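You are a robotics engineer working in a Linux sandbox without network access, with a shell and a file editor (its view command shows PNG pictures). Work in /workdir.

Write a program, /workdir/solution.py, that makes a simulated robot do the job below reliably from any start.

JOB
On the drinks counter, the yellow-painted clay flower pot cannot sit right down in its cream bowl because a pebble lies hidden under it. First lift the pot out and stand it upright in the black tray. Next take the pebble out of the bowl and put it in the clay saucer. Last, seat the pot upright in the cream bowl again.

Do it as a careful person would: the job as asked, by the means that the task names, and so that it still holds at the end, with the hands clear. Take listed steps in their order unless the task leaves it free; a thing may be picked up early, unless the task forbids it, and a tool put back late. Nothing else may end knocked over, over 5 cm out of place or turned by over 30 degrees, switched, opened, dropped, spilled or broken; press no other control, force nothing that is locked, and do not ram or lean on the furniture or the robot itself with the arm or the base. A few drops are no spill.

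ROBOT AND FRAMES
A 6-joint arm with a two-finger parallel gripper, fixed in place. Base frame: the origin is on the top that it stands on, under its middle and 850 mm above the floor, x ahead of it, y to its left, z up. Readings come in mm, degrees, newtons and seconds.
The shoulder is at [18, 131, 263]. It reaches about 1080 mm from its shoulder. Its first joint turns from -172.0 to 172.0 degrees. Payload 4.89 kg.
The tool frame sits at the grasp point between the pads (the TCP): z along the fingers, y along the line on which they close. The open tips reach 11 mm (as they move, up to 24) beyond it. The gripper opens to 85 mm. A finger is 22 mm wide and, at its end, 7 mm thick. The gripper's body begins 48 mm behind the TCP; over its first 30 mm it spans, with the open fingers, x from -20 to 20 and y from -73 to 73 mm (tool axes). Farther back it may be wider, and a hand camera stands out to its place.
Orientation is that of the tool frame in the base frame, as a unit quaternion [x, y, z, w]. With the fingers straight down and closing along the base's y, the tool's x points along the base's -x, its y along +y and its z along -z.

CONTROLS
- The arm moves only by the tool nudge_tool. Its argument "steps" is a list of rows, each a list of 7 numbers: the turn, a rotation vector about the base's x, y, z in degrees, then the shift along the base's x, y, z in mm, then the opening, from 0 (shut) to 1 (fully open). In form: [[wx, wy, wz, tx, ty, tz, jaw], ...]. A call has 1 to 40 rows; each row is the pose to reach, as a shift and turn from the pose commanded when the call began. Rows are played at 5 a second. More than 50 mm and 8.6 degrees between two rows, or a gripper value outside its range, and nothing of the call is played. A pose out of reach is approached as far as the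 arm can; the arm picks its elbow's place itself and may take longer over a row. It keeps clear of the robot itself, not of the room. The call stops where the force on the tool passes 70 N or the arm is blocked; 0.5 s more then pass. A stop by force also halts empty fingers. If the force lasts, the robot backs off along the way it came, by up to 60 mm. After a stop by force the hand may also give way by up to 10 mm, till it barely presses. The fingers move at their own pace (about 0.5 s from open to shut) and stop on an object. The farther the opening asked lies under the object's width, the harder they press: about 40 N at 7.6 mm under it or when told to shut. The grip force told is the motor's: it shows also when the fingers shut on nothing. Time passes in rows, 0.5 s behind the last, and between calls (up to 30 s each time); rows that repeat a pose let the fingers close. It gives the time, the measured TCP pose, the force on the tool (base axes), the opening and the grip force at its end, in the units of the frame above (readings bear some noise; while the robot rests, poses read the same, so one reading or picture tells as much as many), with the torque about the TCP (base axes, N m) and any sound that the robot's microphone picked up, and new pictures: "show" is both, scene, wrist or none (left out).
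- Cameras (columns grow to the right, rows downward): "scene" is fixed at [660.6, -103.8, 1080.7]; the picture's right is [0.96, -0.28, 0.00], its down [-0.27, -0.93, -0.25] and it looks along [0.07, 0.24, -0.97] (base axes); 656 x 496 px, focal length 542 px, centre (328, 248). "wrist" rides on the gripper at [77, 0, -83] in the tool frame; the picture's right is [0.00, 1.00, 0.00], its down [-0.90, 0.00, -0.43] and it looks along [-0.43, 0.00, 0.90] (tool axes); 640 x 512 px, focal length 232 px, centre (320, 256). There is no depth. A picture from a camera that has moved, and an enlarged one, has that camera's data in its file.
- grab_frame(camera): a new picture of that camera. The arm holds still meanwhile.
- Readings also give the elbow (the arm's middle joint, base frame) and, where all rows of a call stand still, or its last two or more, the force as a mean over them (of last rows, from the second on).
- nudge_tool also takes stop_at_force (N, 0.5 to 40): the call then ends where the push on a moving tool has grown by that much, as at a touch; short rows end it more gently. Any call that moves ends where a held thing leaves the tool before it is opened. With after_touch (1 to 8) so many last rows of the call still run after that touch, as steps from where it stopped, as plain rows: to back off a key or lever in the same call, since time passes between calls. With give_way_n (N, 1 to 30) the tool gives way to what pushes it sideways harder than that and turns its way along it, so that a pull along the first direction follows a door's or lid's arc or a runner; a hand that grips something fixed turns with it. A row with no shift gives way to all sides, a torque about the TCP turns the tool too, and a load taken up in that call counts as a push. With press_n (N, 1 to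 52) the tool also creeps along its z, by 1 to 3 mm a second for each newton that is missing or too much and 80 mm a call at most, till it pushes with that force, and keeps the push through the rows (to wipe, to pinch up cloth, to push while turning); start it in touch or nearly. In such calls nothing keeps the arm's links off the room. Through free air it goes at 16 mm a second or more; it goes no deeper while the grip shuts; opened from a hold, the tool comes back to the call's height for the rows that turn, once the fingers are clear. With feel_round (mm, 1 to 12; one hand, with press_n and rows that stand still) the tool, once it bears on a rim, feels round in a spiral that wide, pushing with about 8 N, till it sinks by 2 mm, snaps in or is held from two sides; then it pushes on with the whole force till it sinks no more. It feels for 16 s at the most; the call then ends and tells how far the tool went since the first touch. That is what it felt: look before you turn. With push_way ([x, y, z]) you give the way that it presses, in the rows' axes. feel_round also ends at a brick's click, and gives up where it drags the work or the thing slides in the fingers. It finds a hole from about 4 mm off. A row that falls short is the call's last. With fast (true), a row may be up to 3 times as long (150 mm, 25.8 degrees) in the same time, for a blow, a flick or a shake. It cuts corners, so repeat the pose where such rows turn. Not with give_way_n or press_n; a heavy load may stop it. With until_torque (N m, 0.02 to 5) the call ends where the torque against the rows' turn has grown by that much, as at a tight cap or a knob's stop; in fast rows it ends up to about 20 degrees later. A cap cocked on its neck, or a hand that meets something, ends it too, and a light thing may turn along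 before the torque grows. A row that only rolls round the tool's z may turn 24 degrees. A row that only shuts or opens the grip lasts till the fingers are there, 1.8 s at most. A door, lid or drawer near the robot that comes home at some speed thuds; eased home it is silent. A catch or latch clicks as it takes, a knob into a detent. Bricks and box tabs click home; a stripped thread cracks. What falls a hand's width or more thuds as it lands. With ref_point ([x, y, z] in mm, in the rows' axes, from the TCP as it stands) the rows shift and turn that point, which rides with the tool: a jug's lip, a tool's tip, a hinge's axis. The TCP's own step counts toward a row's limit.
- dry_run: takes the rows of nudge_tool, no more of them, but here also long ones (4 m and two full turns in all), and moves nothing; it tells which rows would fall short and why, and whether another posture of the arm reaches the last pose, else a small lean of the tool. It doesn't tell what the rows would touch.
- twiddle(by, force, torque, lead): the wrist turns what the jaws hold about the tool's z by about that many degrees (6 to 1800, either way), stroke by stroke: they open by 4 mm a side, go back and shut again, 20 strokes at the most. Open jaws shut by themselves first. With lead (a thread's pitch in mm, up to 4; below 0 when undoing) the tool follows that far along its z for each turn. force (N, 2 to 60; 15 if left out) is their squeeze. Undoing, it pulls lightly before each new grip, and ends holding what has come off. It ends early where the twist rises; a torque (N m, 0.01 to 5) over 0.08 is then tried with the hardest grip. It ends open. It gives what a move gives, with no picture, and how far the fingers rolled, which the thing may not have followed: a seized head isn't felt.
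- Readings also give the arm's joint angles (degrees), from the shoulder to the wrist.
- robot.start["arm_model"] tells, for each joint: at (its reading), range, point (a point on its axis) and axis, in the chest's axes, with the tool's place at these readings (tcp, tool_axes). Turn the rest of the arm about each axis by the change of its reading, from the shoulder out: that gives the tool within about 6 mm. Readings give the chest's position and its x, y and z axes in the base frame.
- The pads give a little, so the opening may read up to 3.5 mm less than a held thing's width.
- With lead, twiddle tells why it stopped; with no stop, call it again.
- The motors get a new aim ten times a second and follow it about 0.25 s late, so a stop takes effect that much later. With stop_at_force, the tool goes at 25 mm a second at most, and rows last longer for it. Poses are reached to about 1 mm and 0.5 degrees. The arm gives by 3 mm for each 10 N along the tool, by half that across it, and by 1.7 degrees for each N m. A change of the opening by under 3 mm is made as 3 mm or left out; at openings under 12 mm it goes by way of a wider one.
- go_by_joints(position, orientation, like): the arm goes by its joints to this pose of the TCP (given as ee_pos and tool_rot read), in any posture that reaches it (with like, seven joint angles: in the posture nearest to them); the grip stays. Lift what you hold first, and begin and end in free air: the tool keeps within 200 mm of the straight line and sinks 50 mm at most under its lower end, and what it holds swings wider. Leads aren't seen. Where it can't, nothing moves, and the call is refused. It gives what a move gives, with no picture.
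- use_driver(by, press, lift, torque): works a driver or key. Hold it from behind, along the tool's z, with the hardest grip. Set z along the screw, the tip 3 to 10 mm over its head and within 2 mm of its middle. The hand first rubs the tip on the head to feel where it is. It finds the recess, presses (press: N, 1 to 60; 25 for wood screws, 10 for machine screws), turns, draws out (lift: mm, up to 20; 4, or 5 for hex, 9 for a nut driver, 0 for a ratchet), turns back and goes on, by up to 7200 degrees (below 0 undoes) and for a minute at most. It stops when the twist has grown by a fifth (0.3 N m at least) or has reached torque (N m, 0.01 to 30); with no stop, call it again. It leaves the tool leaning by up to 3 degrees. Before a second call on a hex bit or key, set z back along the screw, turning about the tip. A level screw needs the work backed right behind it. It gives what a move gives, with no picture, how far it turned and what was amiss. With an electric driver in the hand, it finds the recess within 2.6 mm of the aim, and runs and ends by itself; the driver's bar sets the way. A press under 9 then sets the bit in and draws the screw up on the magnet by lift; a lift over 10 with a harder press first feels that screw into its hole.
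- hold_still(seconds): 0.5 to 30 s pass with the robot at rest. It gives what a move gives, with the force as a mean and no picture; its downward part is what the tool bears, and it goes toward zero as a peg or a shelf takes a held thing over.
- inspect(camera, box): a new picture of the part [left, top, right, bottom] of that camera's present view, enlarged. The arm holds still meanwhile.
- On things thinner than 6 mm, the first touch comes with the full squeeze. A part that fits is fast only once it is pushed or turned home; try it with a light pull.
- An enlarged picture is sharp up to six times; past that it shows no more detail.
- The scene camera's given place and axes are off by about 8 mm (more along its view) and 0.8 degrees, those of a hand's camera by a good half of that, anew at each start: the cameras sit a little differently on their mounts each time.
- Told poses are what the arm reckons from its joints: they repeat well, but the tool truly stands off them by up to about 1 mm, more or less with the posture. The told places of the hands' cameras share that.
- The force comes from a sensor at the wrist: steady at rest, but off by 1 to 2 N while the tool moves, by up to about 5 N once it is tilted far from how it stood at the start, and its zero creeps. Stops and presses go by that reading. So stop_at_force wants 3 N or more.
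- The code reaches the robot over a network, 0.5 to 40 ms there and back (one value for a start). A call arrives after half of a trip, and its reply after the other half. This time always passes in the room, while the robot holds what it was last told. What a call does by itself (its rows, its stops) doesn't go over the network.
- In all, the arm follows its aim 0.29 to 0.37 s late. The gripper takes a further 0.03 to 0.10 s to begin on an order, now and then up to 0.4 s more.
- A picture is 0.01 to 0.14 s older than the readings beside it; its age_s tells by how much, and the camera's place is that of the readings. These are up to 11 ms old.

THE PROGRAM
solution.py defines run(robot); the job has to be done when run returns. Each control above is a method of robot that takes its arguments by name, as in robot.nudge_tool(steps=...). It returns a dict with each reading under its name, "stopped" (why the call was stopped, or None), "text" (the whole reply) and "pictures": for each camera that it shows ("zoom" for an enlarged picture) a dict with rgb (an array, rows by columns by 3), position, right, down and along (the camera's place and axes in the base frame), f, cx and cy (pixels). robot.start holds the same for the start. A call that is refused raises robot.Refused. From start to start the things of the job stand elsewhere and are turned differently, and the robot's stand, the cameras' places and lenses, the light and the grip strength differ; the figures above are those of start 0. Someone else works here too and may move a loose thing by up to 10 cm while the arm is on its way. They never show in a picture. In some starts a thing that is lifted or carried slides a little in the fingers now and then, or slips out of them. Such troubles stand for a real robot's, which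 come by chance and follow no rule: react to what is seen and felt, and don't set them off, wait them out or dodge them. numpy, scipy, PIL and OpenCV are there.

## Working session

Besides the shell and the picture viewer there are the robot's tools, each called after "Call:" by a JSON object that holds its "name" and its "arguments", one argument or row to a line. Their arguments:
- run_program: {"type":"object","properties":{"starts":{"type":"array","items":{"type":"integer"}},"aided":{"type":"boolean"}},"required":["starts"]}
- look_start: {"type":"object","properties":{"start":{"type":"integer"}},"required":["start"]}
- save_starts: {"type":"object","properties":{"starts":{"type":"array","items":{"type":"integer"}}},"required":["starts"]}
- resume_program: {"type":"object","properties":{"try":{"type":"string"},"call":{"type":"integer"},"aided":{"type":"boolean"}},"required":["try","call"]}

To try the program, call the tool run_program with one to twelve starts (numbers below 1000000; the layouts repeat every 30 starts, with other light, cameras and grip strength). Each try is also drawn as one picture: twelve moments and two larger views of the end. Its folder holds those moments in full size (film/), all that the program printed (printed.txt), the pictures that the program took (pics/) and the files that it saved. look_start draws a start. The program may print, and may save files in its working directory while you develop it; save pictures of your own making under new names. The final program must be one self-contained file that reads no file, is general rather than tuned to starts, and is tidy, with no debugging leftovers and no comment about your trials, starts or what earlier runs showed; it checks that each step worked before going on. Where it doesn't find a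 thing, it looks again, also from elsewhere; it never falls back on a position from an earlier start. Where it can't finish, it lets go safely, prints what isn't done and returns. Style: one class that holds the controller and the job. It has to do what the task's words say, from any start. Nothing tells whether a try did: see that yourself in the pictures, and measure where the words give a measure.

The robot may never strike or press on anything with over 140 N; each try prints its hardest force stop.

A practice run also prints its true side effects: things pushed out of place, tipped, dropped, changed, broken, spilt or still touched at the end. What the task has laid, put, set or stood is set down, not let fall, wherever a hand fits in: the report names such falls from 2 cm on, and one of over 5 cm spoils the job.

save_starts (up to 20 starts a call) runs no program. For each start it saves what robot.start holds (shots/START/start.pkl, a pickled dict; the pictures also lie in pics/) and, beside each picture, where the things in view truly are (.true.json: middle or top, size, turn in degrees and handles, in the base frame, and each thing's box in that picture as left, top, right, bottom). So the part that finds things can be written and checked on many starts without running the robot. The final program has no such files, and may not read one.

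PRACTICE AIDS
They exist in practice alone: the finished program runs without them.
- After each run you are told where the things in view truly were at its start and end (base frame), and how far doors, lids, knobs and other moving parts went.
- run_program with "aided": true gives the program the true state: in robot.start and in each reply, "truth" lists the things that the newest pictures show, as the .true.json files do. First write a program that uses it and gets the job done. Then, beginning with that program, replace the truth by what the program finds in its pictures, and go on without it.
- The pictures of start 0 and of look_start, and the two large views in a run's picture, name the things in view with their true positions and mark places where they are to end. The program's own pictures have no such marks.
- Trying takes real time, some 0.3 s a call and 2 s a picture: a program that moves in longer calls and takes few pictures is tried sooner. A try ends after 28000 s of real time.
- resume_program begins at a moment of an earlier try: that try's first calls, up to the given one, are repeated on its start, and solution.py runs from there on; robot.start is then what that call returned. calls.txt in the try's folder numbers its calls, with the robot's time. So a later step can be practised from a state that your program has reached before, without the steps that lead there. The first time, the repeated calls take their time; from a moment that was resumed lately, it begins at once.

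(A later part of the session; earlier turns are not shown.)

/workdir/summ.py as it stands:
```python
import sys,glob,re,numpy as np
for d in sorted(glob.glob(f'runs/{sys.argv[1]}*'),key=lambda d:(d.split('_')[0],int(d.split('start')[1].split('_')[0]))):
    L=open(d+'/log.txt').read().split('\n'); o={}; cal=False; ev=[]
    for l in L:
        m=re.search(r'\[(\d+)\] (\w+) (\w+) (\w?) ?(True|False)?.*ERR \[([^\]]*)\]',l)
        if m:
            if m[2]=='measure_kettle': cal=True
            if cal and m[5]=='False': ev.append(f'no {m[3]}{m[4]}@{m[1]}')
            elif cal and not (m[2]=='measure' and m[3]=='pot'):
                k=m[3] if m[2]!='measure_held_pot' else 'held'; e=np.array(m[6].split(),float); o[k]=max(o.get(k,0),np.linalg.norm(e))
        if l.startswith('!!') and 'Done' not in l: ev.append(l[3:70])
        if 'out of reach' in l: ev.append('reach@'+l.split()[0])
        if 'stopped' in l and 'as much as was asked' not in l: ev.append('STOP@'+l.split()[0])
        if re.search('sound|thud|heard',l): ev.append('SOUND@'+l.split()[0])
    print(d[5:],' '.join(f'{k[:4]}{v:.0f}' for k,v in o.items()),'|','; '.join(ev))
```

Call:
{"name": "run_program", "arguments": {
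  "starts": [0,1,2,3,4,6,7,8,11,12,20,29],
  "aided": true
}}

```text
start 0: the program ran to its end; ended at 242 s after 157 calls; force stops 0; side effects: none; picture: runs/009_start0/film.png
truly, at the start (base frame, mm): painted flower pot middle [887.0, 79.0, 107.0], turned -89.0 degrees; soil block tray middle [693.0, 39.0, 43.0], turned 55.0 degrees; large clay saucer middle [1114.0, 81.0, 41.0], turned 10.0 degrees; snack bowl middle [906.0, 80.0, 61.0], turned -90.0 degrees
truly, at the end (base frame, mm): painted flower pot middle [692.0, 39.0, 87.0], turned -93.0 degrees; soil block tray middle [693.0, 39.0, 43.0], turned 55.0 degrees; painted pebble middle [884.0, 70.0, 46.0], turned -77.0 degrees; large clay saucer middle [1114.0, 81.0, 41.0], turned 10.0 degrees; snack bowl middle [896.0, 74.0, 61.0], turned -95.0 degrees; popcorn maker switch middle [1014.0, -204.0, 163.0], turned to -0.0 degrees (shut 0.0, open 44.0); kettle lid middle [705.0, -211.0, 245.0], turned to -0.0 degrees (shut 0.0, open 82.0); kettle switch middle [653.0, -113.0, 68.0], turned to 0.0 degrees (shut 0.0, open 14.0); kettle middle [677.0, -210.0, 144.0], turned -180.0 degrees; kettle base middle [708.0, -210.0, 42.0], turned 180.0 degrees; spoons drawer middle [1050.0, 36.0, -93.0], slid to 0.0 (shut 0.0, open 330.0)
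truly, parts that move: kettle lid turns from 0 (shut) to 82 (open) degrees: -0 at the start, -0 to -0 on the way, -0 at the end; popcorn maker switch turns from 0 (shut) to 44 (open) degrees: -0 at the start, -0 to -0 on the way, -0 at the end; kettle switch turns from 0 (shut) to 14 (open) degrees: 0 at the start, 0 to 0 on the way, 0 at the end; spoons drawer slides from 0 (shut) to 330 (open) mm: 0 at the start, 0 to 0 on the way, 0 at the end; drink mats drawer slides from 0 (shut) to 330 (open) mm: 0 at the start, 0 to 0 on the way, 0 at the end
Setback: the pebble slipped out of the fingers
Setback: the fingers did not get down beside the pebble
Setback: the fingers did not get down beside the pebble
Setback: the fingers did not get down beside the pebble
Setback: the fingers did not get down beside the pebble
Setback: the fingers did not get down beside the pebble
Setback: the fingers did not get down beside the pebble
Setback: the fingers did not get down beside the pebble
Setback: the fingers did not get down beside the pebble
Setback: the fingers did not get down beside the pebble
Not done: put the pebble in the saucer; seat the pot in the bowl

start 1: the program ran to its end; ended at 172 s after 102 calls; force stops 0; side effects: none; picture: runs/009_start1/film.png
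truly, at the start (base frame, mm): painted flower pot middle [831.0, 129.0, 107.0], turned -89.0 degrees; soil block tray middle [579.0, 133.0, 43.0], turned -35.0 degrees; large clay saucer middle [1084.0, 121.0, 41.0], turned -88.0 degrees; snack bowl middle [850.0, 130.0, 61.0], turned -90.0 degrees; patio heater dial middle [645.0, -395.0, 425.0], turned to -0.0 degrees (shut 0.0, open 140.0); festoon dimmer dial middle [755.0, -395.0, 425.0], turned to -0.0 degrees (shut 0.0, open 140.0); kettle lid middle [755.0, -161.0, 245.0], turned to -0.0 degrees (shut 0.0, open 82.0); kettle middle [727.0, -160.0, 144.0], turned -180.0 degrees; kettle base middle [758.0, -160.0, 42.0], turned 180.0 degrees; kettle switch middle [703.0, -63.0, 68.0], turned to 0.0 degrees (shut 0.0, open 14.0)
truly, at the end (base frame, mm): painted flower pot middle [851.0, 129.0, 88.0], turned -85.0 degrees; soil block tray middle [579.0, 133.0, 43.0], turned -35.0 degrees; painted pebble middle [1089.0, 114.0, 48.0], turned -5.0 degrees; large clay saucer middle [1084.0, 121.0, 41.0], turned -88.0 degrees; snack bowl middle [851.0, 129.0, 61.0], turned -89.0 degrees; kettle lid middle [755.0, -161.0, 245.0], turned to -0.0 degrees (shut 0.0, open 82.0); kettle switch middle [703.0, -63.0, 68.0], turned to 0.0 degrees (shut 0.0, open 14.0); kettle middle [727.0, -160.0, 144.0], turned -180.0 degrees; popcorn maker switch middle [1064.0, -154.0, 163.0], turned to -0.0 degrees (shut 0.0, open 44.0); kettle base middle [758.0, -160.0, 42.0], turned 180.0 degrees
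truly, parts that move: patio heater dial turns from 0 (shut) to 140 (open) degrees: -0 at the start, -0 to -0 on the way, -0 at the end; festoon dimmer dial turns from 0 (shut) to 140 (open) degrees: -0 at the start, -0 to -0 on the way, -0 at the end; kettle lid turns from 0 (shut) to 82 (open) degrees: -0 at the start, -0 to -0 on the way, -0 at the end; kettle switch turns from 0 (shut) to 14 (open) degrees: 0 at the start, 0 to 0 on the way, 0 at the end; popcorn maker switch turns from 0 (shut) to 44 (open) degrees: -0 at the start, -0 to -0 on the way, -0 at the end; drink mats drawer slides from 0 (shut) to 330 (open) mm: 0 at the start, 0 to 0 on the way, 0 at the end; spoons drawer slides from 0 (shut) to 330 (open) mm: 0 at the start, 0 to 0 on the way, 0 at the end
Setback: a move was refused: row 1 steps farther than a row can; nothing moved
Done: the pebble lies in the saucer and the pot sits upright in the bowl.

start 2: the program ran to its end; ended at 173 s after 101 calls; force stops 0; side effects: none; picture: runs/009_start2/film.png
truly, at the start (base frame, mm): painted flower pot middle [759.0, -373.0, 107.0], turned -134.0 degrees; soil block tray middle [419.0, -209.0, 43.0], turned 159.0 degrees; large clay saucer middle [917.0, -587.0, 41.0], turned -18.0 degrees; snack bowl middle [774.0, -386.0, 61.0], turned -135.0 degrees; kettle lid middle [491.0, -576.0, 245.0], turned to -0.0 degrees (shut 0.0, open 82.0); kettle middle [471.0, -556.0, 144.0], turned 135.0 degrees; kettle switch middle [523.0, -471.0, 68.0], turned to 0.0 degrees (shut 0.0, open 14.0); kettle base middle [494.0, -578.0, 42.0], turned 135.0 degrees
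truly, at the end (base frame, mm): painted flower pot middle [772.0, -386.0, 88.0], turned -136.0 degrees; soil block tray middle [419.0, -209.0, 43.0], turned 159.0 degrees; painted pebble middle [914.0, -588.0, 48.0], turned -49.0 degrees; large clay saucer middle [917.0, -587.0, 41.0], turned -18.0 degrees; snack bowl middle [773.0, -387.0, 61.0], turned -136.0 degrees; kettle lid middle [491.0, -576.0, 245.0], turned to -0.0 degrees (shut 0.0, open 82.0); kettle switch middle [523.0, -471.0, 68.0], turned to 0.0 degrees (shut 0.0, open 14.0); kettle middle [471.0, -556.0, 144.0], turned 135.0 degrees; kettle base middle [494.0, -578.0, 42.0], turned 135.0 degrees; popcorn maker switch middle [715.0, -790.0, 163.0], turned to -0.0 degrees (shut 0.0, open 44.0)
truly, parts that move: kettle lid turns from 0 (shut) to 82 (open) degrees: -0 at the start, -0 to -0 on the way, -0 at the end; kettle switch turns from 0 (shut) to 14 (open) degrees: 0 at the start, 0 to 0 on the way, 0 at the end; popcorn maker switch turns from 0 (shut) to 44 (open) degrees: -0 at the start, -0 to -0 on the way, -0 at the end; spoons drawer slides from 0 (shut) to 330 (open) mm: 0 at the start, 0 to 0 on the way, 0 at the end; drink mats drawer slides from 0 (shut) to 330 (open) mm: 0 at the start, 0 to 0 on the way, 0 at the end
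Setback: the pebble slipped out of the fingers
Done: the pebble lies in the saucer and the pot sits upright in the bowl.

start 3: the program ran to its end; ended at 175 s after 112 calls; force stops 0; side effects: none; picture: runs/009_start3/film.png
truly, at the start (base frame, mm): painted flower pot middle [780.0, 129.0, 107.0], turned -89.0 degrees; soil block tray middle [555.0, 4.0, 43.0], turned 96.0 degrees; large clay saucer middle [1056.0, 211.0, 41.0], turned 81.0 degrees; snack bowl middle [799.0, 130.0, 61.0], turned -90.0 degrees; patio heater dial middle [695.0, -395.0, 425.0], turned to -0.0 degrees (shut 0.0, open 140.0); kettle lid middle [804.0, -161.0, 245.0], turned to -0.0 degrees (shut 0.0, open 82.0); kettle middle [777.0, -160.0, 144.0], turned 180.0 degrees; kettle switch middle [752.0, -64.0, 68.0], turned to 0.0 degrees (shut 0.0, open 14.0); kettle base middle [808.0, -160.0, 42.0], turned 180.0 degrees
truly, at the end (base frame, mm): painted flower pot middle [800.0, 130.0, 88.0], turned -90.0 degrees; soil block tray middle [555.0, 4.0, 43.0], turned 96.0 degrees; painted pebble middle [1057.0, 211.0, 48.0], turned 16.0 degrees; large clay saucer middle [1056.0, 211.0, 41.0], turned 81.0 degrees; snack bowl middle [799.0, 130.0, 61.0], turned -90.0 degrees; kettle lid middle [804.0, -161.0, 245.0], turned to -0.0 degrees (shut 0.0, open 82.0); kettle switch middle [752.0, -64.0, 68.0], turned to 0.0 degrees (shut 0.0, open 14.0); kettle middle [777.0, -160.0, 144.0], turned 180.0 degrees; kettle base middle [808.0, -160.0, 42.0], turned 180.0 degrees
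truly, parts that move: patio heater dial turns from 0 (shut) to 140 (open) degrees: -0 at the start, -0 to -0 on the way, -0 at the end; kettle lid turns from 0 (shut) to 82 (open) degrees: -0 at the start, -0 to -0 on the way, -0 at the end; kettle switch turns from 0 (shut) to 14 (open) degrees: 0 at the start, 0 to 0 on the way, 0 at the end; spoons drawer slides from 0 (shut) to 330 (open) mm: 0 at the start, 0 to 0 on the way, 0 at the end; popcorn maker switch turns from 0 (shut) to 44 (open) degrees: -0 at the start, -0 to -0 on the way, -0 at the end; drink mats drawer slides from 0 (shut) to 330 (open) mm: 0 at the start, 0 to 0 on the way, 0 at the end
Setback: a move was refused: row 1 steps farther than a row can; nothing moved
Setback: a move was refused: row 1 steps farther than a row can; nothing moved
Setback: a move was refused: row 1 steps farther than a row can; nothing moved
Setback: a move was refused: row 1 steps farther than a row can; nothing moved
Setback: a move was refused: row 1 steps farther than a row can; nothing moved
Done: the pebble lies in the saucer and the pot sits upright in the bowl.

start 4: the program ran to its end; ended at 150 s after 87 calls; force stops 0; side effects: none; picture: runs/009_start4/film.png
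truly, at the start (base frame, mm): painted flower pot middle [693.0, 79.0, 107.0], turned -89.0 degrees; soil block tray middle [503.0, -157.0, 43.0], turned -41.0 degrees; large clay saucer middle [919.0, 42.0, 41.0], turned -6.0 degrees; snack bowl middle [712.0, 80.0, 61.0], turned -90.0 degrees; kettle lid middle [804.0, -211.0, 245.0], turned to -0.0 degrees (shut 0.0, open 82.0); kettle switch middle [752.0, -114.0, 68.0], turned to 0.0 degrees (shut 0.0, open 14.0)
truly, at the end (base frame, mm): painted flower pot middle [710.0, 81.0, 88.0], turned -95.0 degrees; soil block tray middle [503.0, -157.0, 43.0], turned -41.0 degrees; painted pebble middle [919.0, 44.0, 48.0], turned -35.0 degrees; large clay saucer middle [919.0, 42.0, 41.0], turned -6.0 degrees; snack bowl middle [710.0, 80.0, 61.0], turned -92.0 degrees; kettle lid middle [804.0, -211.0, 245.0], turned to -0.0 degrees (shut 0.0, open 82.0); kettle switch middle [752.0, -114.0, 68.0], turned to 0.0 degrees (shut 0.0, open 14.0); kettle middle [776.0, -210.0, 144.0], turned 180.0 degrees; kettle base middle [808.0, -210.0, 42.0], turned 180.0 degrees; drink mats drawer middle [597.0, 36.0, -93.0], slid to 0.0 (shut 0.0, open 330.0)
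truly, parts that move: kettle lid turns from 0 (shut) to 82 (open) degrees: -0 at the start, -0 to -0 on the way, -0 at the end; kettle switch turns from 0 (shut) to 14 (open) degrees: 0 at the start, 0 to 0 on the way, 0 at the end; drink mats drawer slides from 0 (shut) to 330 (open) mm: 0 at the start, 0 to 0 on the way, 0 at the end; patio heater dial turns from 0 (shut) to 140 (open) degrees: -0 at the start, -0 to -0 on the way, -0 at the end; festoon dimmer dial turns from 0 (shut) to 140 (open) degrees: -0 at the start, -0 to -0 on the way, -0 at the end
Done: the pebble lies in the saucer and the pot sits upright in the bowl.

start 6: the program ran to its end; ended at 137 s after 93 calls; force stops 0; side effects: bench pebble is still touched; picture: runs/009_start6/film.png
truly, at the start (base frame, mm): painted flower pot middle [851.0, 49.0, 107.0], turned -89.0 degrees; soil block tray middle [481.0, 1.0, 43.0], turned -94.0 degrees; painted pebble middle [871.0, 51.0, 46.0], turned -89.0 degrees; large clay saucer middle [1064.0, 136.0, 41.0], turned -3.0 degrees; snack bowl middle [870.0, 50.0, 61.0], turned -90.0 degrees; kettle lid middle [804.0, -211.0, 245.0], turned to -0.0 degrees (shut 0.0, open 82.0); kettle switch middle [752.0, -114.0, 68.0], turned to 0.0 degrees (shut 0.0, open 14.0)
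truly, at the end (base frame, mm): painted flower pot middle [480.0, 0.0, 87.0], turned -95.0 degrees; soil block tray middle [481.0, 1.0, 43.0], turned -94.0 degrees; painted pebble middle [992.0, 132.0, 112.0], turned 106.0 degrees; large clay saucer middle [1064.0, 136.0, 41.0], turned -3.0 degrees; snack bowl middle [868.0, 49.0, 61.0], turned -92.0 degrees; kettle switch middle [752.0, -114.0, 68.0], turned to 0.0 degrees (shut 0.0, open 14.0); popcorn maker switch middle [1114.0, -204.0, 163.0], turned to -0.0 degrees (shut 0.0, open 44.0); kettle base middle [808.0, -210.0, 42.0], turned 180.0 degrees; kettle middle [776.0, -210.0, 144.0], turned 180.0 degrees; kettle lid middle [804.0, -211.0, 245.0], turned to -0.0 degrees (shut 0.0, open 82.0)
truly, parts that move: kettle lid turns from 0 (shut) to 82 (open) degrees: -0 at the start, -0 to -0 on the way, -0 at the end; kettle switch turns from 0 (shut) to 14 (open) degrees: 0 at the start, 0 to 0 on the way, 0 at the end; popcorn maker switch turns from 0 (shut) to 44 (open) degrees: -0 at the start, -0 to -0 on the way, -0 at the end; spoons drawer slides from 0 (shut) to 330 (open) mm: 0 at the start, 0 to 0 on the way, 0 at the end; drink mats drawer slides from 0 (shut) to 330 (open) mm: 0 at the start, 0 to 0 on the way, 0 at the end
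Setback: a move was refused: row 1 steps farther than a row can; nothing moved
Setback: a move was refused: row 1 steps farther than a row can; nothing moved
Setback: a move was refused: row 1 steps farther than a row can; nothing moved
Setback: a move was refused: row 1 steps farther than a row can; nothing moved
Setback: a move was refused: row 1 steps farther than a row can; nothing moved
Setback: a move was refused: row 1 steps farther than a row can; nothing moved
Setback: a move was refused: row 1 steps farther than a row can; nothing moved
Setback: a move was refused: row 1 steps farther than a row can; nothing moved
Setback: a move was refused: row 1 steps farther than a row can; nothing moved
Setback: a move was refused: row 1 steps farther than a row can; nothing moved
Not done: put the pebble in the saucer; seat the pot in the bowl

start 7: the program ran to its end; ended at 188 s after 105 calls; force stops 0; side effects: none; picture: runs/009_start7/film.png
truly, at the start (base frame, mm): painted flower pot middle [700.0, 79.0, 107.0], turned -89.0 degrees; soil block tray middle [441.0, -13.0, 43.0], turned -117.0 degrees; large clay saucer middle [1073.0, -28.0, 41.0], turned -76.0 degrees; snack bowl middle [719.0, 80.0, 61.0], turned -90.0 degrees; kettle lid middle [805.0, -211.0, 245.0], turned to -0.0 degrees (shut 0.0, open 82.0); kettle switch middle [753.0, -113.0, 68.0], turned to 0.0 degrees (shut 0.0, open 14.0); kettle middle [777.0, -210.0, 144.0], turned -180.0 degrees; kettle base middle [808.0, -210.0, 42.0], turned 180.0 degrees
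truly, at the end (base frame, mm): painted flower pot middle [717.0, 79.0, 88.0], turned -91.0 degrees; soil block tray middle [441.0, -13.0, 43.0], turned -117.0 degrees; painted pebble middle [1071.0, -33.0, 48.0], turned -44.0 degrees; large clay saucer middle [1074.0, -28.0, 41.0], turned -76.0 degrees; snack bowl middle [717.0, 80.0, 61.0], turned -92.0 degrees; kettle lid middle [803.0, -228.0, 245.0], turned to -0.0 degrees (shut 0.0, open 82.0); kettle switch middle [754.0, -129.0, 68.0], turned to 0.0 degrees (shut 0.0, open 14.0); kettle middle [775.0, -226.0, 144.0], turned 178.0 degrees; kettle base middle [807.0, -222.0, 42.0], turned 179.0 degrees; drink mats drawer middle [597.0, 36.0, -93.0], slid to 0.0 (shut 0.0, open 330.0)
truly, parts that move: kettle lid turns from 0 (shut) to 82 (open) degrees: -0 at the start, -0 to -0 on the way, -0 at the end; kettle switch turns from 0 (shut) to 14 (open) degrees: 0 at the start, 0 to 0 on the way, 0 at the end; drink mats drawer slides from 0 (shut) to 330 (open) mm: 0 at the start, 0 to 0 on the way, 0 at the end; popcorn maker switch turns from 0 (shut) to 44 (open) degrees: -0 at the start, -0 to -0 on the way, -0 at the end; spoons drawer slides from 0 (shut) to 330 (open) mm: 0 at the start, 0 to 0 on the way, 0 at the end
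Done: the pebble lies in the saucer and the pot sits upright in the bowl.

start 8: the program ran to its end; ended at 152 s after 88 calls; force stops 0; side effects: none; picture: runs/009_start8/film.png
truly, at the start (base frame, mm): painted flower pot middle [668.0, 79.0, 107.0], turned -89.0 degrees; soil block tray middle [346.0, 54.0, 43.0], turned 51.0 degrees; large clay saucer middle [1065.0, 50.0, 41.0], turned 11.0 degrees; snack bowl middle [687.0, 80.0, 61.0], turned -90.0 degrees; patio heater dial middle [695.0, -445.0, 425.0], turned to -0.0 degrees (shut 0.0, open 140.0); kettle lid middle [804.0, -211.0, 245.0], turned to -0.0 degrees (shut 0.0, open 82.0); kettle middle [776.0, -210.0, 144.0], turned 180.0 degrees
truly, at the end (base frame, mm): painted flower pot middle [687.0, 81.0, 88.0], turned -85.0 degrees; soil block tray middle [346.0, 54.0, 43.0], turned 51.0 degrees; painted pebble middle [1066.0, 51.0, 48.0], turned -22.0 degrees; large clay saucer middle [1065.0, 50.0, 41.0], turned 11.0 degrees; snack bowl middle [687.0, 80.0, 61.0], turned -90.0 degrees; kettle switch middle [752.0, -114.0, 68.0], turned to 0.0 degrees (shut 0.0, open 14.0); kettle lid middle [804.0, -211.0, 245.0], turned to -0.0 degrees (shut 0.0, open 82.0); kettle middle [776.0, -210.0, 144.0], turned 180.0 degrees; drink mats drawer middle [597.0, 36.0, -93.0], slid to 0.0 (shut 0.0, open 330.0); kettle base middle [808.0, -210.0, 42.0], turned 180.0 degrees
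truly, parts that move: patio heater dial turns from 0 (shut) to 140 (open) degrees: -0 at the start, -0 to -0 on the way, -0 at the end; kettle lid turns from 0 (shut) to 82 (open) degrees: -0 at the start, -0 to -0 on the way, -0 at the end; kettle switch turns from 0 (shut) to 14 (open) degrees: 0 at the start, 0 to 0 on the way, 0 at the end; drink mats drawer slides from 0 (shut) to 330 (open) mm: 0 at the start, 0 to 0 on the way, 0 at the end; popcorn maker switch turns from 0 (shut) to 44 (open) degrees: -0 at the start, -0 to -0 on the way, -0 at the end
Done: the pebble lies in the saucer and the pot sits upright in the bowl.

start 11: the program ran to its end; ended at 161 s after 128 calls; force stops 0; side effects: none; picture: runs/009_start11/film.png
truly, at the start (base frame, mm): painted flower pot middle [870.0, 79.0, 107.0], turned -89.0 degrees; soil block tray middle [559.0, 89.0, 43.0], turned -43.0 degrees; large clay saucer middle [1112.0, 80.0, 41.0], turned -27.0 degrees; snack bowl middle [889.0, 80.0, 61.0], turned -90.0 degrees
truly, at the end (base frame, mm): painted flower pot middle [558.0, 93.0, 87.0], turned -95.0 degrees; soil block tray middle [559.0, 89.0, 43.0], turned -43.0 degrees; painted pebble middle [887.0, 80.0, 46.0], turned -90.0 degrees; large clay saucer middle [1112.0, 80.0, 41.0], turned -27.0 degrees; snack bowl middle [887.0, 79.0, 61.0], turned -92.0 degrees; popcorn maker switch middle [1014.0, -204.0, 163.0], turned to -0.0 degrees (shut 0.0, open 44.0); kettle lid middle [705.0, -211.0, 245.0], turned to -0.0 degrees (shut 0.0, open 82.0); kettle switch middle [653.0, -113.0, 68.0], turned to 0.0 degrees (shut 0.0, open 14.0); kettle middle [677.0, -210.0, 144.0], turned -180.0 degrees; kettle base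 middle [708.0, -210.0, 42.0], turned 180.0 degrees
truly, parts that move: kettle lid turns from 0 (shut) to 82 (open) degrees: -0 at the start, -0 to -0 on the way, -0 at the end; popcorn maker switch turns from 0 (shut) to 44 (open) degrees: -0 at the start, -0 to -0 on the way, -0 at the end; kettle switch turns from 0 (shut) to 14 (open) degrees: 0 at the start, 0 to 0 on the way, 0 at the end
Setback: a move was refused: row 1 steps farther than a row can; nothing moved
Setback: the saucer cannot be measured
Setback: a move was refused: row 1 steps farther than a row can; nothing moved
Setback: a move was refused: row 1 steps farther than a row can; nothing moved
Setback: a move was refused: row 1 steps farther than a row can; nothing moved
Setback: a move was refused: row 1 steps farther than a row can; nothing moved
Setback: a move was refused: row 1 steps farther than a row can; nothing moved
Setback: a move was refused: row 1 steps farther than a row can; nothing moved
Setback: a move was refused: row 1 steps farther than a row can; nothing moved
Setback: a move was refused: row 1 steps farther than a row can; nothing moved
Not done: put the pebble in the saucer; seat the pot in the bowl

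start 12: the program ran to its end; ended at 227 s after 189 calls; force stops 0; side effects: none; picture: runs/009_start12/film.png
truly, at the start (base frame, mm): painted flower pot middle [659.0, -547.0, 107.0], turned -134.0 degrees; soil block tray middle [453.0, -335.0, 43.0], turned -162.0 degrees; large clay saucer middle [876.0, -642.0, 41.0], turned 53.0 degrees; snack bowl middle [673.0, -560.0, 61.0], turned -135.0 degrees; patio heater dial middle [106.0, -735.0, 425.0], turned to -0.0 degrees (shut 0.0, open 140.0); kettle lid middle [349.0, -647.0, 245.0], turned to -0.0 degrees (shut 0.0, open 82.0); festoon dimmer dial middle [184.0, -813.0, 425.0], turned to -0.0 degrees (shut 0.0, open 140.0); kettle middle [330.0, -627.0, 144.0], turned 135.0 degrees; kettle switch middle [381.0, -542.0, 68.0], turned to 0.0 degrees (shut 0.0, open 14.0)
truly, at the end (base frame, mm): painted flower pot middle [455.0, -328.0, 87.0], turned -137.0 degrees; soil block tray middle [453.0, -335.0, 43.0], turned -162.0 degrees; painted pebble middle [674.0, -559.0, 46.0], turned -134.0 degrees; large clay saucer middle [876.0, -642.0, 41.0], turned 53.0 degrees; snack bowl middle [672.0, -560.0, 61.0], turned -136.0 degrees; kettle lid middle [349.0, -647.0, 245.0], turned to -0.0 degrees (shut 0.0, open 82.0); popcorn maker switch middle [573.0, -861.0, 163.0], turned to -0.0 degrees (shut 0.0, open 44.0); kettle switch middle [381.0, -542.0, 68.0], turned to 0.0 degrees (shut 0.0, open 14.0); kettle middle [330.0, -627.0, 144.0], turned 135.0 degrees; kettle base middle [352.0, -649.0, 42.0], turned 135.0 degrees
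truly, parts that move: patio heater dial turns from 0 (shut) to 140 (open) degrees: -0 at the start, -0 to -0 on the way, -0 at the end; kettle lid turns from 0 (shut) to 82 (open) degrees: -0 at the start, -0 to -0 on the way, -0 at the end; festoon dimmer dial turns from 0 (shut) to 140 (open) degrees: -0 at the start, -0 to -0 on the way, -0 at the end; kettle switch turns from 0 (shut) to 14 (open) degrees: 0 at the start, 0 to 0 on the way, 0 at the end; popcorn maker switch turns from 0 (shut) to 44 (open) degrees: -0 at the start, -0 to -0 on the way, -0 at the end; spoons drawer slides from 0 (shut) to 330 (open) mm: 0 at the start, 0 to 0 on the way, 0 at the end
Setback: the saucer cannot be measured
Setback: a move was refused: row 1 steps farther than a row can; nothing moved
Setback: a move was refused: row 1 steps farther than a row can; nothing moved
Setback: a move was refused: row 1 steps farther than a row can; nothing moved
Setback: a move was refused: row 1 steps farther than a row can; nothing moved
Setback: a move was refused: row 1 steps farther than a row can; nothing moved
Setback: a move was refused: row 1 steps farther than a row can; nothing moved
Setback: a move was refused: row 1 steps farther than a row can; nothing moved
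Setback: a move was refused: row 1 steps farther than a row can; nothing moved
Setback: a move was refused: row 1 steps farther than a row can; nothing moved
Not done: put the pebble in the saucer; seat the pot in the bowl

start 20: the program ran to its end; ended at 152 s after 87 calls; force stops 0; side effects: none; picture: runs/009_start20/film.png
truly, at the start (base frame, mm): painted flower pot middle [765.0, 79.0, 107.0], turned -89.0 degrees; soil block tray middle [524.0, 102.0, 43.0], turned 133.0 degrees; large clay saucer middle [1031.0, -87.0, 41.0], turned -60.0 degrees; snack bowl middle [784.0, 80.0, 61.0], turned -90.0 degrees; kettle lid middle [804.0, -211.0, 245.0], turned to -0.0 degrees (shut 0.0, open 82.0); kettle switch middle [752.0, -114.0, 68.0], turned to 0.0 degrees (shut 0.0, open 14.0)
truly, at the end (base frame, mm): painted flower pot middle [782.0, 77.0, 88.0], turned -95.0 degrees; soil block tray middle [524.0, 102.0, 43.0], turned 133.0 degrees; painted pebble middle [1029.0, -90.0, 48.0], turned -69.0 degrees; large clay saucer middle [1031.0, -87.0, 41.0], turned -60.0 degrees; snack bowl middle [782.0, 77.0, 61.0], turned -92.0 degrees; kettle lid middle [804.0, -211.0, 245.0], turned to -0.0 degrees (shut 0.0, open 82.0); kettle switch middle [752.0, -114.0, 68.0], turned to 0.0 degrees (shut 0.0, open 14.0); kettle middle [776.0, -210.0, 144.0], turned 180.0 degrees; kettle base middle [808.0, -210.0, 42.0], turned 180.0 degrees; drink mats drawer middle [597.0, 36.0, -93.0], slid to 0.0 (shut 0.0, open 330.0)
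truly, parts that move: kettle lid turns from 0 (shut) to 82 (open) degrees: -0 at the start, -0 to -0 on the way, -0 at the end; kettle switch turns from 0 (shut) to 14 (open) degrees: 0 at the start, 0 to 0 on the way, 0 at the end; popcorn maker switch turns from 0 (shut) to 44 (open) degrees: -0 at the start, -0 to -0 on the way, -0 at the end; drink mats drawer slides from 0 (shut) to 330 (open) mm: 0 at the start, 0 to 0 on the way, 0 at the end
Done: the pebble lies in the saucer and the pot sits upright in the bowl.

start 29: the program ran to its end; ended at 157 s after 89 calls; force stops 0; side effects: none; picture: runs/009_start29/film.png
truly, at the start (base frame, mm): painted flower pot middle [851.0, 125.0, 107.0], turned -89.0 degrees; soil block tray middle [499.0, 18.0, 43.0], turned -67.0 degrees; large clay saucer middle [1098.0, -79.0, 43.0], turned -168.0 degrees; snack bowl middle [870.0, 126.0, 61.0], turned -90.0 degrees; kettle lid middle [804.0, -211.0, 245.0], turned to -0.0 degrees (shut 0.0, open 82.0); patio heater dial middle [695.0, -445.0, 425.0], turned to -0.0 degrees (shut 0.0, open 140.0); kettle middle [776.0, -210.0, 144.0], turned 180.0 degrees; kettle switch middle [752.0, -114.0, 68.0], turned to 0.0 degrees (shut 0.0, open 14.0)
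truly, at the end (base frame, mm): painted flower pot middle [868.0, 125.0, 88.0], turned -92.0 degrees; soil block tray middle [499.0, 18.0, 43.0], turned -67.0 degrees; painted pebble middle [1089.0, -80.0, 49.0], turned -45.0 degrees; large clay saucer middle [1098.0, -79.0, 43.0], turned -168.0 degrees; snack bowl middle [869.0, 125.0, 61.0], turned -91.0 degrees; kettle lid middle [804.0, -211.0, 245.0], turned to -0.0 degrees (shut 0.0, open 82.0); kettle switch middle [752.0, -114.0, 68.0], turned to 0.0 degrees (shut 0.0, open 14.0); kettle middle [776.0, -210.0, 144.0], turned 180.0 degrees; kettle base middle [808.0, -210.0, 42.0], turned 180.0 degrees; popcorn maker switch middle [1114.0, -204.0, 163.0], turned to -0.0 degrees (shut 0.0, open 44.0)
truly, parts that move: kettle lid turns from 0 (shut) to 82 (open) degrees: -0 at the start, -0 to -0 on the way, -0 at the end; patio heater dial turns from 0 (shut) to 140 (open) degrees: -0 at the start, -0 to -0 on the way, -0 at the end; kettle switch turns from 0 (shut) to 14 (open) degrees: 0 at the start, 0 to 0 on the way, 0 at the end; popcorn maker switch turns from 0 (shut) to 44 (open) degrees: -0 at the start, -0 to -0 on the way, -0 at the end; drink mats drawer slides from 0 (shut) to 330 (open) mm: 0 at the start, 0 to 0 on the way, 0 at the end; spoons drawer slides from 0 (shut) to 330 (open) mm: 0 at the start, 0 to 0 on the way, 0 at the end
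Done: the pebble lies in the saucer and the pot sits upright in the bowl.
```

```bash
cd /workdir; cat > lg.sh <<'E'
#!/bin/bash
# lg.sh RUNDIRPREFIX from to
python3 - "$@" <<'P'
import sys,glob,re
d=glob.glob('runs/'+sys.argv[1])[0]; a,b=int(sys.argv[2]),int(sys.argv[3]); n=0
for l in open(d+'/log.txt'):
    m=re.match(r'\s*\[?(\d+)',l)
    if m: n=int(m[1])
    if a<=n<=b:
        l=re.sub(r"\['mean force.*|: the force on the tool changed.*",'',l.rstrip()).replace('stopped in row','STOP').replace('.0,',',').replace(', ',',')
        print(re.sub(r' +',' ',l)[:200])
P
E
chmod +x lg.sh; python3 summ.py 009 | sed 's/Setback: a move was refused: row 1 steps farther than a row can; no/REF/g'; ./lg.sh 009_start6 53 72; echo; ./lg.sh 009_start7 52 76
```

```text
009_start0 kett8 pot3 held3 tray3 bowl2 pebb5 sauc2 | reach@10; STOP@51; Setback: the pebble slipped out of the fingers; Setback: the fingers did not get down beside the pebble; Setback: the fingers did not get down beside the pebble; Setback: the fingers did not get down beside the pebble; Setback: the fingers did not get down beside the pebble; Setback: the fingers did not get down beside the pebble; Setback: the fingers did not get down beside the pebble; Setback: the fingers did not get down beside the pebble; Setback: the fingers did not get down beside the pebble; Setback: the fingers did not get down beside the pebble; Not done: put the pebble in the saucer; seat the pot in the bowl
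009_start1 kett4 pot3 held7 tray1 bowl2 pebb2 sauc3 | no bowlw@60; no saucerw@60; reach@62; reach@63; reach@64; reach@66; reach@67; reach@68; reach@69; REF; no bowlw@73
009_start2 kett6 pot4 held6 tray2 bowl2 pebb3 sauc3 | reach@8; STOP@49; Setback: the pebble slipped out of the fingers; no bowlw@74
009_start3 kett4 pot2 held4 tray3 bowl2 pebb5 sauc2 | no saucerw@41; reach@60; reach@61; REF; reach@64; reach@65; REF; reach@67; reach@68; reach@69; REF; reach@71; reach@72; REF; reach@74; reach@75; REF; reach@77; reach@78; reach@79
009_start4 kett4 pot3 held6 tray2 bowl6 pebb4 sauc6 | 
009_start6 kett3 pot2 held3 tray1 bowl1 pebb5 sauc4 | reach@53; reach@56; reach@57; REF; reach@58; reach@59; REF; reach@60; reach@61; REF; reach@63; reach@64; REF; reach@65; reach@66; REF; reach@67; reach@68; REF; reach@69; reach@70; REF; reach@72; reach@73; REF; reach@74; reach@75; REF; reach@76; reach@77; REF; reach@79; reach@80; reach@81; reach@82; Not done: put the pebble in the saucer; seat the pot in the bowl
009_start7 kett4 pot3 held6 tray3 bowl2 pebb4 sauc2 | no saucerw@41; no bowlw@60; no saucerw@60; no bowlw@78; no bowlw@96; no bowlw@104
009_start8 kett2 pot2 held3 tray3 bowl1 pebb5 sauc3 | no saucerw@41; no bowlw@60; no bowlw@79
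009_start11 kett3 pot2 held4 tray1 bowl1 pebb3 sauc2 | reach@10; reach@52; REF; reach@53; no saucerw@54; reach@55; no saucerw@56; reach@58; no saucerw@59; reach@61; no saucerw@62; reach@64; no saucerw@65; Setback: the saucer cannot be measured; reach@67; no saucerw@68; reach@69; no saucerw@70; reach@72; no saucerw@73; reach@75; no saucerw@76; reach@78; reach@80; REF; reach@81; no saucerw@82; reach@83; reach@85; reach@86; REF; reach@87; no saucerw@88; reach@89; reach@91; reach@92; REF; reach@93; no saucerw@94; reach@95; reach@97; reach@98; reach@99; reach@100; REF; reach@101; no saucerw@102; reach@103; reach@105; REF; reach@106; REF; reach@107; no saucerw@108; reach@109; reach@111; reach@112; REF; reach@113; REF; Not done: put the pebble in the saucer; seat the pot in the bowl
009_start12 kett4 pot2 held7 tray1 bowl1 pebb3 sauc3 | reach@52; reach@53; reach@54; no saucerw@55; reach@56; reach@57; reach@58; reach@59; no saucerw@60; reach@62; reach@63; reach@64; reach@65; no saucerw@66; reach@68; reach@69; reach@70; reach@71; no saucerw@72; reach@75; reach@76; reach@77; no saucerw@78; Setback: the saucer cannot be measured; reach@80; no saucerw@81; reach@83; reach@84; reach@85; reach@87; reach@88; reach@89; reach@90; REF; reach@91; no saucerw@92; reach@94; reach@95; reach@96; reach@98; reach@99; reach@100; reach@101; REF; reach@102; no saucerw@103; reach@105; reach@106; reach@107; reach@109; reach@110; REF; reach@111; reach@112; reach@113; reach@115; reach@116; reach@117; reach@118; REF; reach@119; no saucerw@120; reach@122; reach@123; reach@124; reach@126; reach@127; reach@128; reach@129; REF; reach@130; reach@131; reach@132; no saucerw@133; reach@135; reach@136; reach@137; reach@139; reach@140; reach@141; reach@142; REF; reach@143; reach@144; reach@145; no saucerw@146; reach@148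; reach@149; reach@150; reach@152; reach@153; reach@154; reach@155; REF; reach@156; reach@157; reach@158; no saucerw@159; reach@161; reach@162; reach@163; reach@165; reach@166; REF; reach@167; reach@168; reach@169; reach@171; reach@172; reach@173; reach@174; REF; Not done: put the pebble in the saucer; seat the pot in the bowl
009_start20 kett2 pot3 held6 tray1 bowl2 pebb3 sauc2 | no saucerw@41; no bowlw@60; no bowlw@86
009_start29 kett4 pot3 held5 tray2 bowl4 pebb4 sauc1 | reach@9; no saucerw@43; no bowlw@62
53 put_pebble 96.4 [928.5,164.4,128.4] F [0.7,-0.2,-1.5] gap 39.7 21.8 q [3,43] ['out of reach,approached as far as the arm can: row 2 (row 2: joint 3 at its end (1 is at ']
54 put_pebble 101.8 [1053.8,134.7,112.8] F [-1,-0.4,0.1] gap 39.7 22.0 q [18,167]
 [55] measure saucer w True [1063.3 134.2 49.7] ERR [-0.7 -1.8] tilt 0 yaw -3.0 ev0.67,0.13,0.12 s0.67a1.00
56 put_pebble 104.2 [1047.7,148.1,113.3] F [-0.5,-0.9,-0.5] gap 39.7 21.4 q [3,136] ['out of reach,approached as far as the arm can: row 7 (row 7: joint 3 at its end (1 is at ']
57 put_pebble 105.2 [1046.7,147.7,113.3] F [-0.6,-0.5,-1.4] gap 39.7 22.4 q [2,134] ['out of reach,approached as far as the arm can: row 2 (row 2: joint 3 at its end (1 is at ']
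!! Setback: a move was refused: row 1 steps farther than a row can; nothing moved
58 put_pebble 106.4 [1042.8,144.7,112.8] F [0.1,-0.4,-1.4] gap 39.7 21.7 q [2,128] ['out of reach,approached as far as the arm can: row 2 (row 2: joint 3 at its end (1 is at ']
59 put_pebble 107.6 [1040.8,145.3,113.8] F [0.1,-0.7,-0.9] gap 39.7 21.6 q [6,126] ['out of reach,approached as far as the arm can: row 2 (row 2: joint 3 at its end (1 is at ']
!! Setback: a move was refused: row 1 steps farther than a row can; nothing moved
60 put_pebble 108.8 [1039,144.1,113.1] F [-0.9,-0.3,-1.5] gap 39.7 21.6 q [4,123] ['out of reach,approached as far as the arm can: row 2 (row 2: joint 3 at its end (1 is at ']
61 put_pebble 109.8 [1037.6,144,112.7] F [-0.3,-0.3,-0.5] gap 39.7 22.0 q [3,120] ['out of reach,approached as far as the arm can: row 2 (row 2: joint 3 at its end (1 is at ']
!! Setback: a move was refused: row 1 steps farther than a row can; nothing moved
62 put_pebble 110.9 [1037,144.3,113.8] F [-0.6,-0.8,-1.0] gap 39.7 21.9 q [5,120]
63 put_pebble 111.9 [1035.6,142.5,113.7] F [-1.1,-0.4,-1.0] gap 39.7 21.5 q [2,118] ['out of reach,approached as far as the arm can: row 2 (row 2: joint 3 at its end (1 is at ']
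64 put_pebble 112.9 [1033.7,142.7,114.0] F [0,-0.1,-1.1] gap 39.7 21.9 q [1,115] ['out of reach,approached as far as the arm can: row 2 (row 2: joint 3 at its end (1 is at ']
!! Setback: a move was refused: row 1 steps farther than a row can; nothing moved
65 put_pebble 114.2 [1031.2,141.5,113.1] F [-0.3,-0.9,-1.4] gap 39.7 21.9 q [1,113] ['out of reach,approached as far as the arm can: row 2 (row 2: joint 3 at its end (1 is at ']
66 put_pebble 115.2 [1029.3,140.6,113.7] F [-0.5,-0.9,-1.1] gap 39.7 21.6 q [1,110] ['out of reach,approached as far as the arm can: row 2 (row 2: joint 3 at its end (1 is at ']
!! Setback: a move was refused: row 1 steps farther than a row can; nothing moved
67 put_pebble 116.5 [1027.5,139.5,113.1] F [0,-1,-1.2] gap 39.7 21.4 q [3,108] ['out of reach,approached as far as the arm can: row 2 (row 2: joint 3 at its end (1 is at ']
68 put_pebble 117.5 [1025.1,139.7,113.3] F [-0.5,-1,-1.7] gap 39.7 21.5 q [2,106] ['out of reach,approached as far as the arm can: row 2 (row 2: joint 3 at its end (1 is at ']
!! Setback: a move was refused: row 1 steps farther than a row can; nothing moved
69 put_pebble 118.8 [1023.5,137.9,112.5] F [-0.5,-0.7,-0.9] gap 39.7 21.4 q [1,103] ['out of reach,approached as far as the arm can: row 2 (row 2: joint 3 at its end (1 is at ']
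70 put_pebble 119.8 [1021.6,137.6,112.7] F [-0.2,-1.3,-1.6] gap 39.7 21.8 q [3,101] ['out of reach,approached as far as the arm can: row 2 (row 2: joint 3 at its end (1 is at ']
!! Setback: a move was refused: row 1 steps farther than a row can; nothing moved
71 put_pebble 120.8 [1021,138.5,114.1] F [-0.1,-0.9,-1.1] gap 39.7 21.6 q [6,101]
72 put_pebble 121.8 [1018.7,136.4,113.8] F [0.1,-0.8,-1.2] gap 39.7 20.9 q [5,98] ['out of reach,approached as far as the arm can: row 2 (row 2: joint 3 at its end (1 is at ']

52 put_pebble 97.4 [1067.5,-22.7,117.0] F [-0.7,0.8,-0.2] gap 40.5 24.3 q [16,-148]
 [53] measure saucer w True [1071.4 -27.4 49.8] ERR [-1.6 0.6] tilt 0 yaw -76.0 ev0.46,0.12,0.11 s0.48a1.00
54 put_pebble 98.7 [1065.9,-22,112.1] F [-1,0.7,0.1] gap 40.5 25.1 q [18,-148]
55 put_pebble 100.8 [1065.9,-21.7,80.1] F [-1,0.7,0.0] gap 40.5 24.5 q [16,-148]
56 put_pebble>set_down>lower 103.8 [1065.7,-22,67.1] F [-0.4,0.8,0.9] gap 40.5 24.8 q [17,-148] ['STOP 12
57 put_pebble>release>set_gap 105.5 [1065.7,-22,67.1] F [-0.7,0.6,0.7] gap 55.2 0.0 q [17,-148] 
58 put_pebble>release 107.6 [1056.4,-13.5,125.9] F [-0.8,1,0.4] gap 55.2 0.0 q [25,-148]
59 pebble_in_saucer>examine 109.7 [1027,-0.4,141.1] F [-0.3,0.4,0.4] gap 55.2 0.2 q [26,-156]
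 [60] measure pebble w True [1073.8 -32.7 45.6] yaw 137 ERR [-2.2 -1.7 -2.4] tilt 0 yaw -41.0 s1.00a0.77 s1.00a0.50 s1.00a0.40 s1.00a0.71
 [60] measure bowl w False [717.1 80.3 90.2] ERR [-0.9 1.3] tilt 0 yaw -91.0 ev
 [60] measure saucer w False [1071.4 -27.4 49.8] ERR [-1.6 0.6] tilt 0 yaw -76.0 ev0.40 s0.90a1.00
61 pick_pebble>set_gap 111.5 [1027,-0.4,141.1] F [-0.4,0.4,0.4] gap 55.2 0.1 q [26,-156] 
62 pick_pebble 112.7 [1067.6,-30.5,122.8] F [-0.4,0.5,0.4] gap 55.2 0.1 q [18,-149]
 [63] measure pebble w True [1075.5 -33.2 45.6] yaw 138 ERR [-0.5 -2.2 -2.4] tilt 0 yaw -41.0 ev1.31,0.38,0.31 s1.00a0.98
64 pick_pebble 113.9 [1070.1,-30.8,120.0] F [-0.6,0.2,0.9] gap 55.2 0.1 q [18,-149]
65 pick_pebble 116.8 [1072.4,-27.3,80.3] F [-0.5,0.6,0.8] gap 55.2 0.0 q [18,-149] ['the forearm leant on something,up to 54 N','hardest press of base,trunk or arm so far: 36 N']
66 pick_pebble>lower 119.6 [1069.5,-31.5,63.7] F [-0.4,0.7,1.1] gap 55.2 0.0 q [16,-149] ['the forearm leant on something,up to 38 N','hardest press of base,trunk or arm so far: 36 N','STOP 11
67 pick_pebble>lower 121.1 [1069.1,-31.9,63.6] F [-0.6,0.7,1.6] gap 55.2 0.1 q [17,-149] ['the forearm leant on something,up to 8 N','hardest press of base,trunk or arm so far: 36 N','STOP 4
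68 pick_pebble>grasp>set_gap 123.0 [1069.1,-32.4,66.9] F [-0.9,0.6,5.9] gap 36.0 24.5 q [18,-149] 
69 pick_pebble 125.5 [1068.9,-33.1,133.0] F [-0.3,0.5,-0.4] gap 33.9 24.4 q [16,-149] ['the forearm leant on something,up to 5 N','hardest press of base,trunk or arm so far: 36 N']
70 put_pebble 127.7 [1064.2,-20.9,120.5] F [-1.1,0.8,0.0] gap 33.9 24.4 q [18,-148] ['hardest press of base,trunk or arm so far: 36 N']
 [71] measure saucer w True [1072.8 -27.7 49.6] ERR [-1.2 0.3] tilt 0 yaw -76.0 ev0.48,0.11,0.10 s0.58a1.00
72 put_pebble 128.9 [1066.5,-21,115.2] F [-1.1,1.1,-0.1] gap 33.9 24.7 q [17,-148] ['hardest press of base,trunk or arm so far: 36 N']
73 put_pebble 131.0 [1066.2,-22.1,84.4] F [-1,0.6,-0.1] gap 33.9 24.8 q [17,-148] ['hardest press of base,trunk or arm so far: 36 N']
74 put_pebble>set_down>lower 134.2 [1066.3,-22.2,70.3] F [-0.3,0.4,1.5] gap 33.9 25.3 q [17,-148] ['hardest press of base,trunk or arm so far: 36 N','STOP 13
75 put_pebble>release>set_gap 135.9 [1066.3,-22.2,70.3] F [-0.8,0.7,0.7] gap 55.2 0.1 q [17,-148] 
76 put_pebble>release 138.0 [1057.4,-13.9,128.8] F [-1.3,0.6,0.3] gap 55.2 0.0 q [24,-148] ['hardest press of base,trunk or arm so far: 36 N']
```

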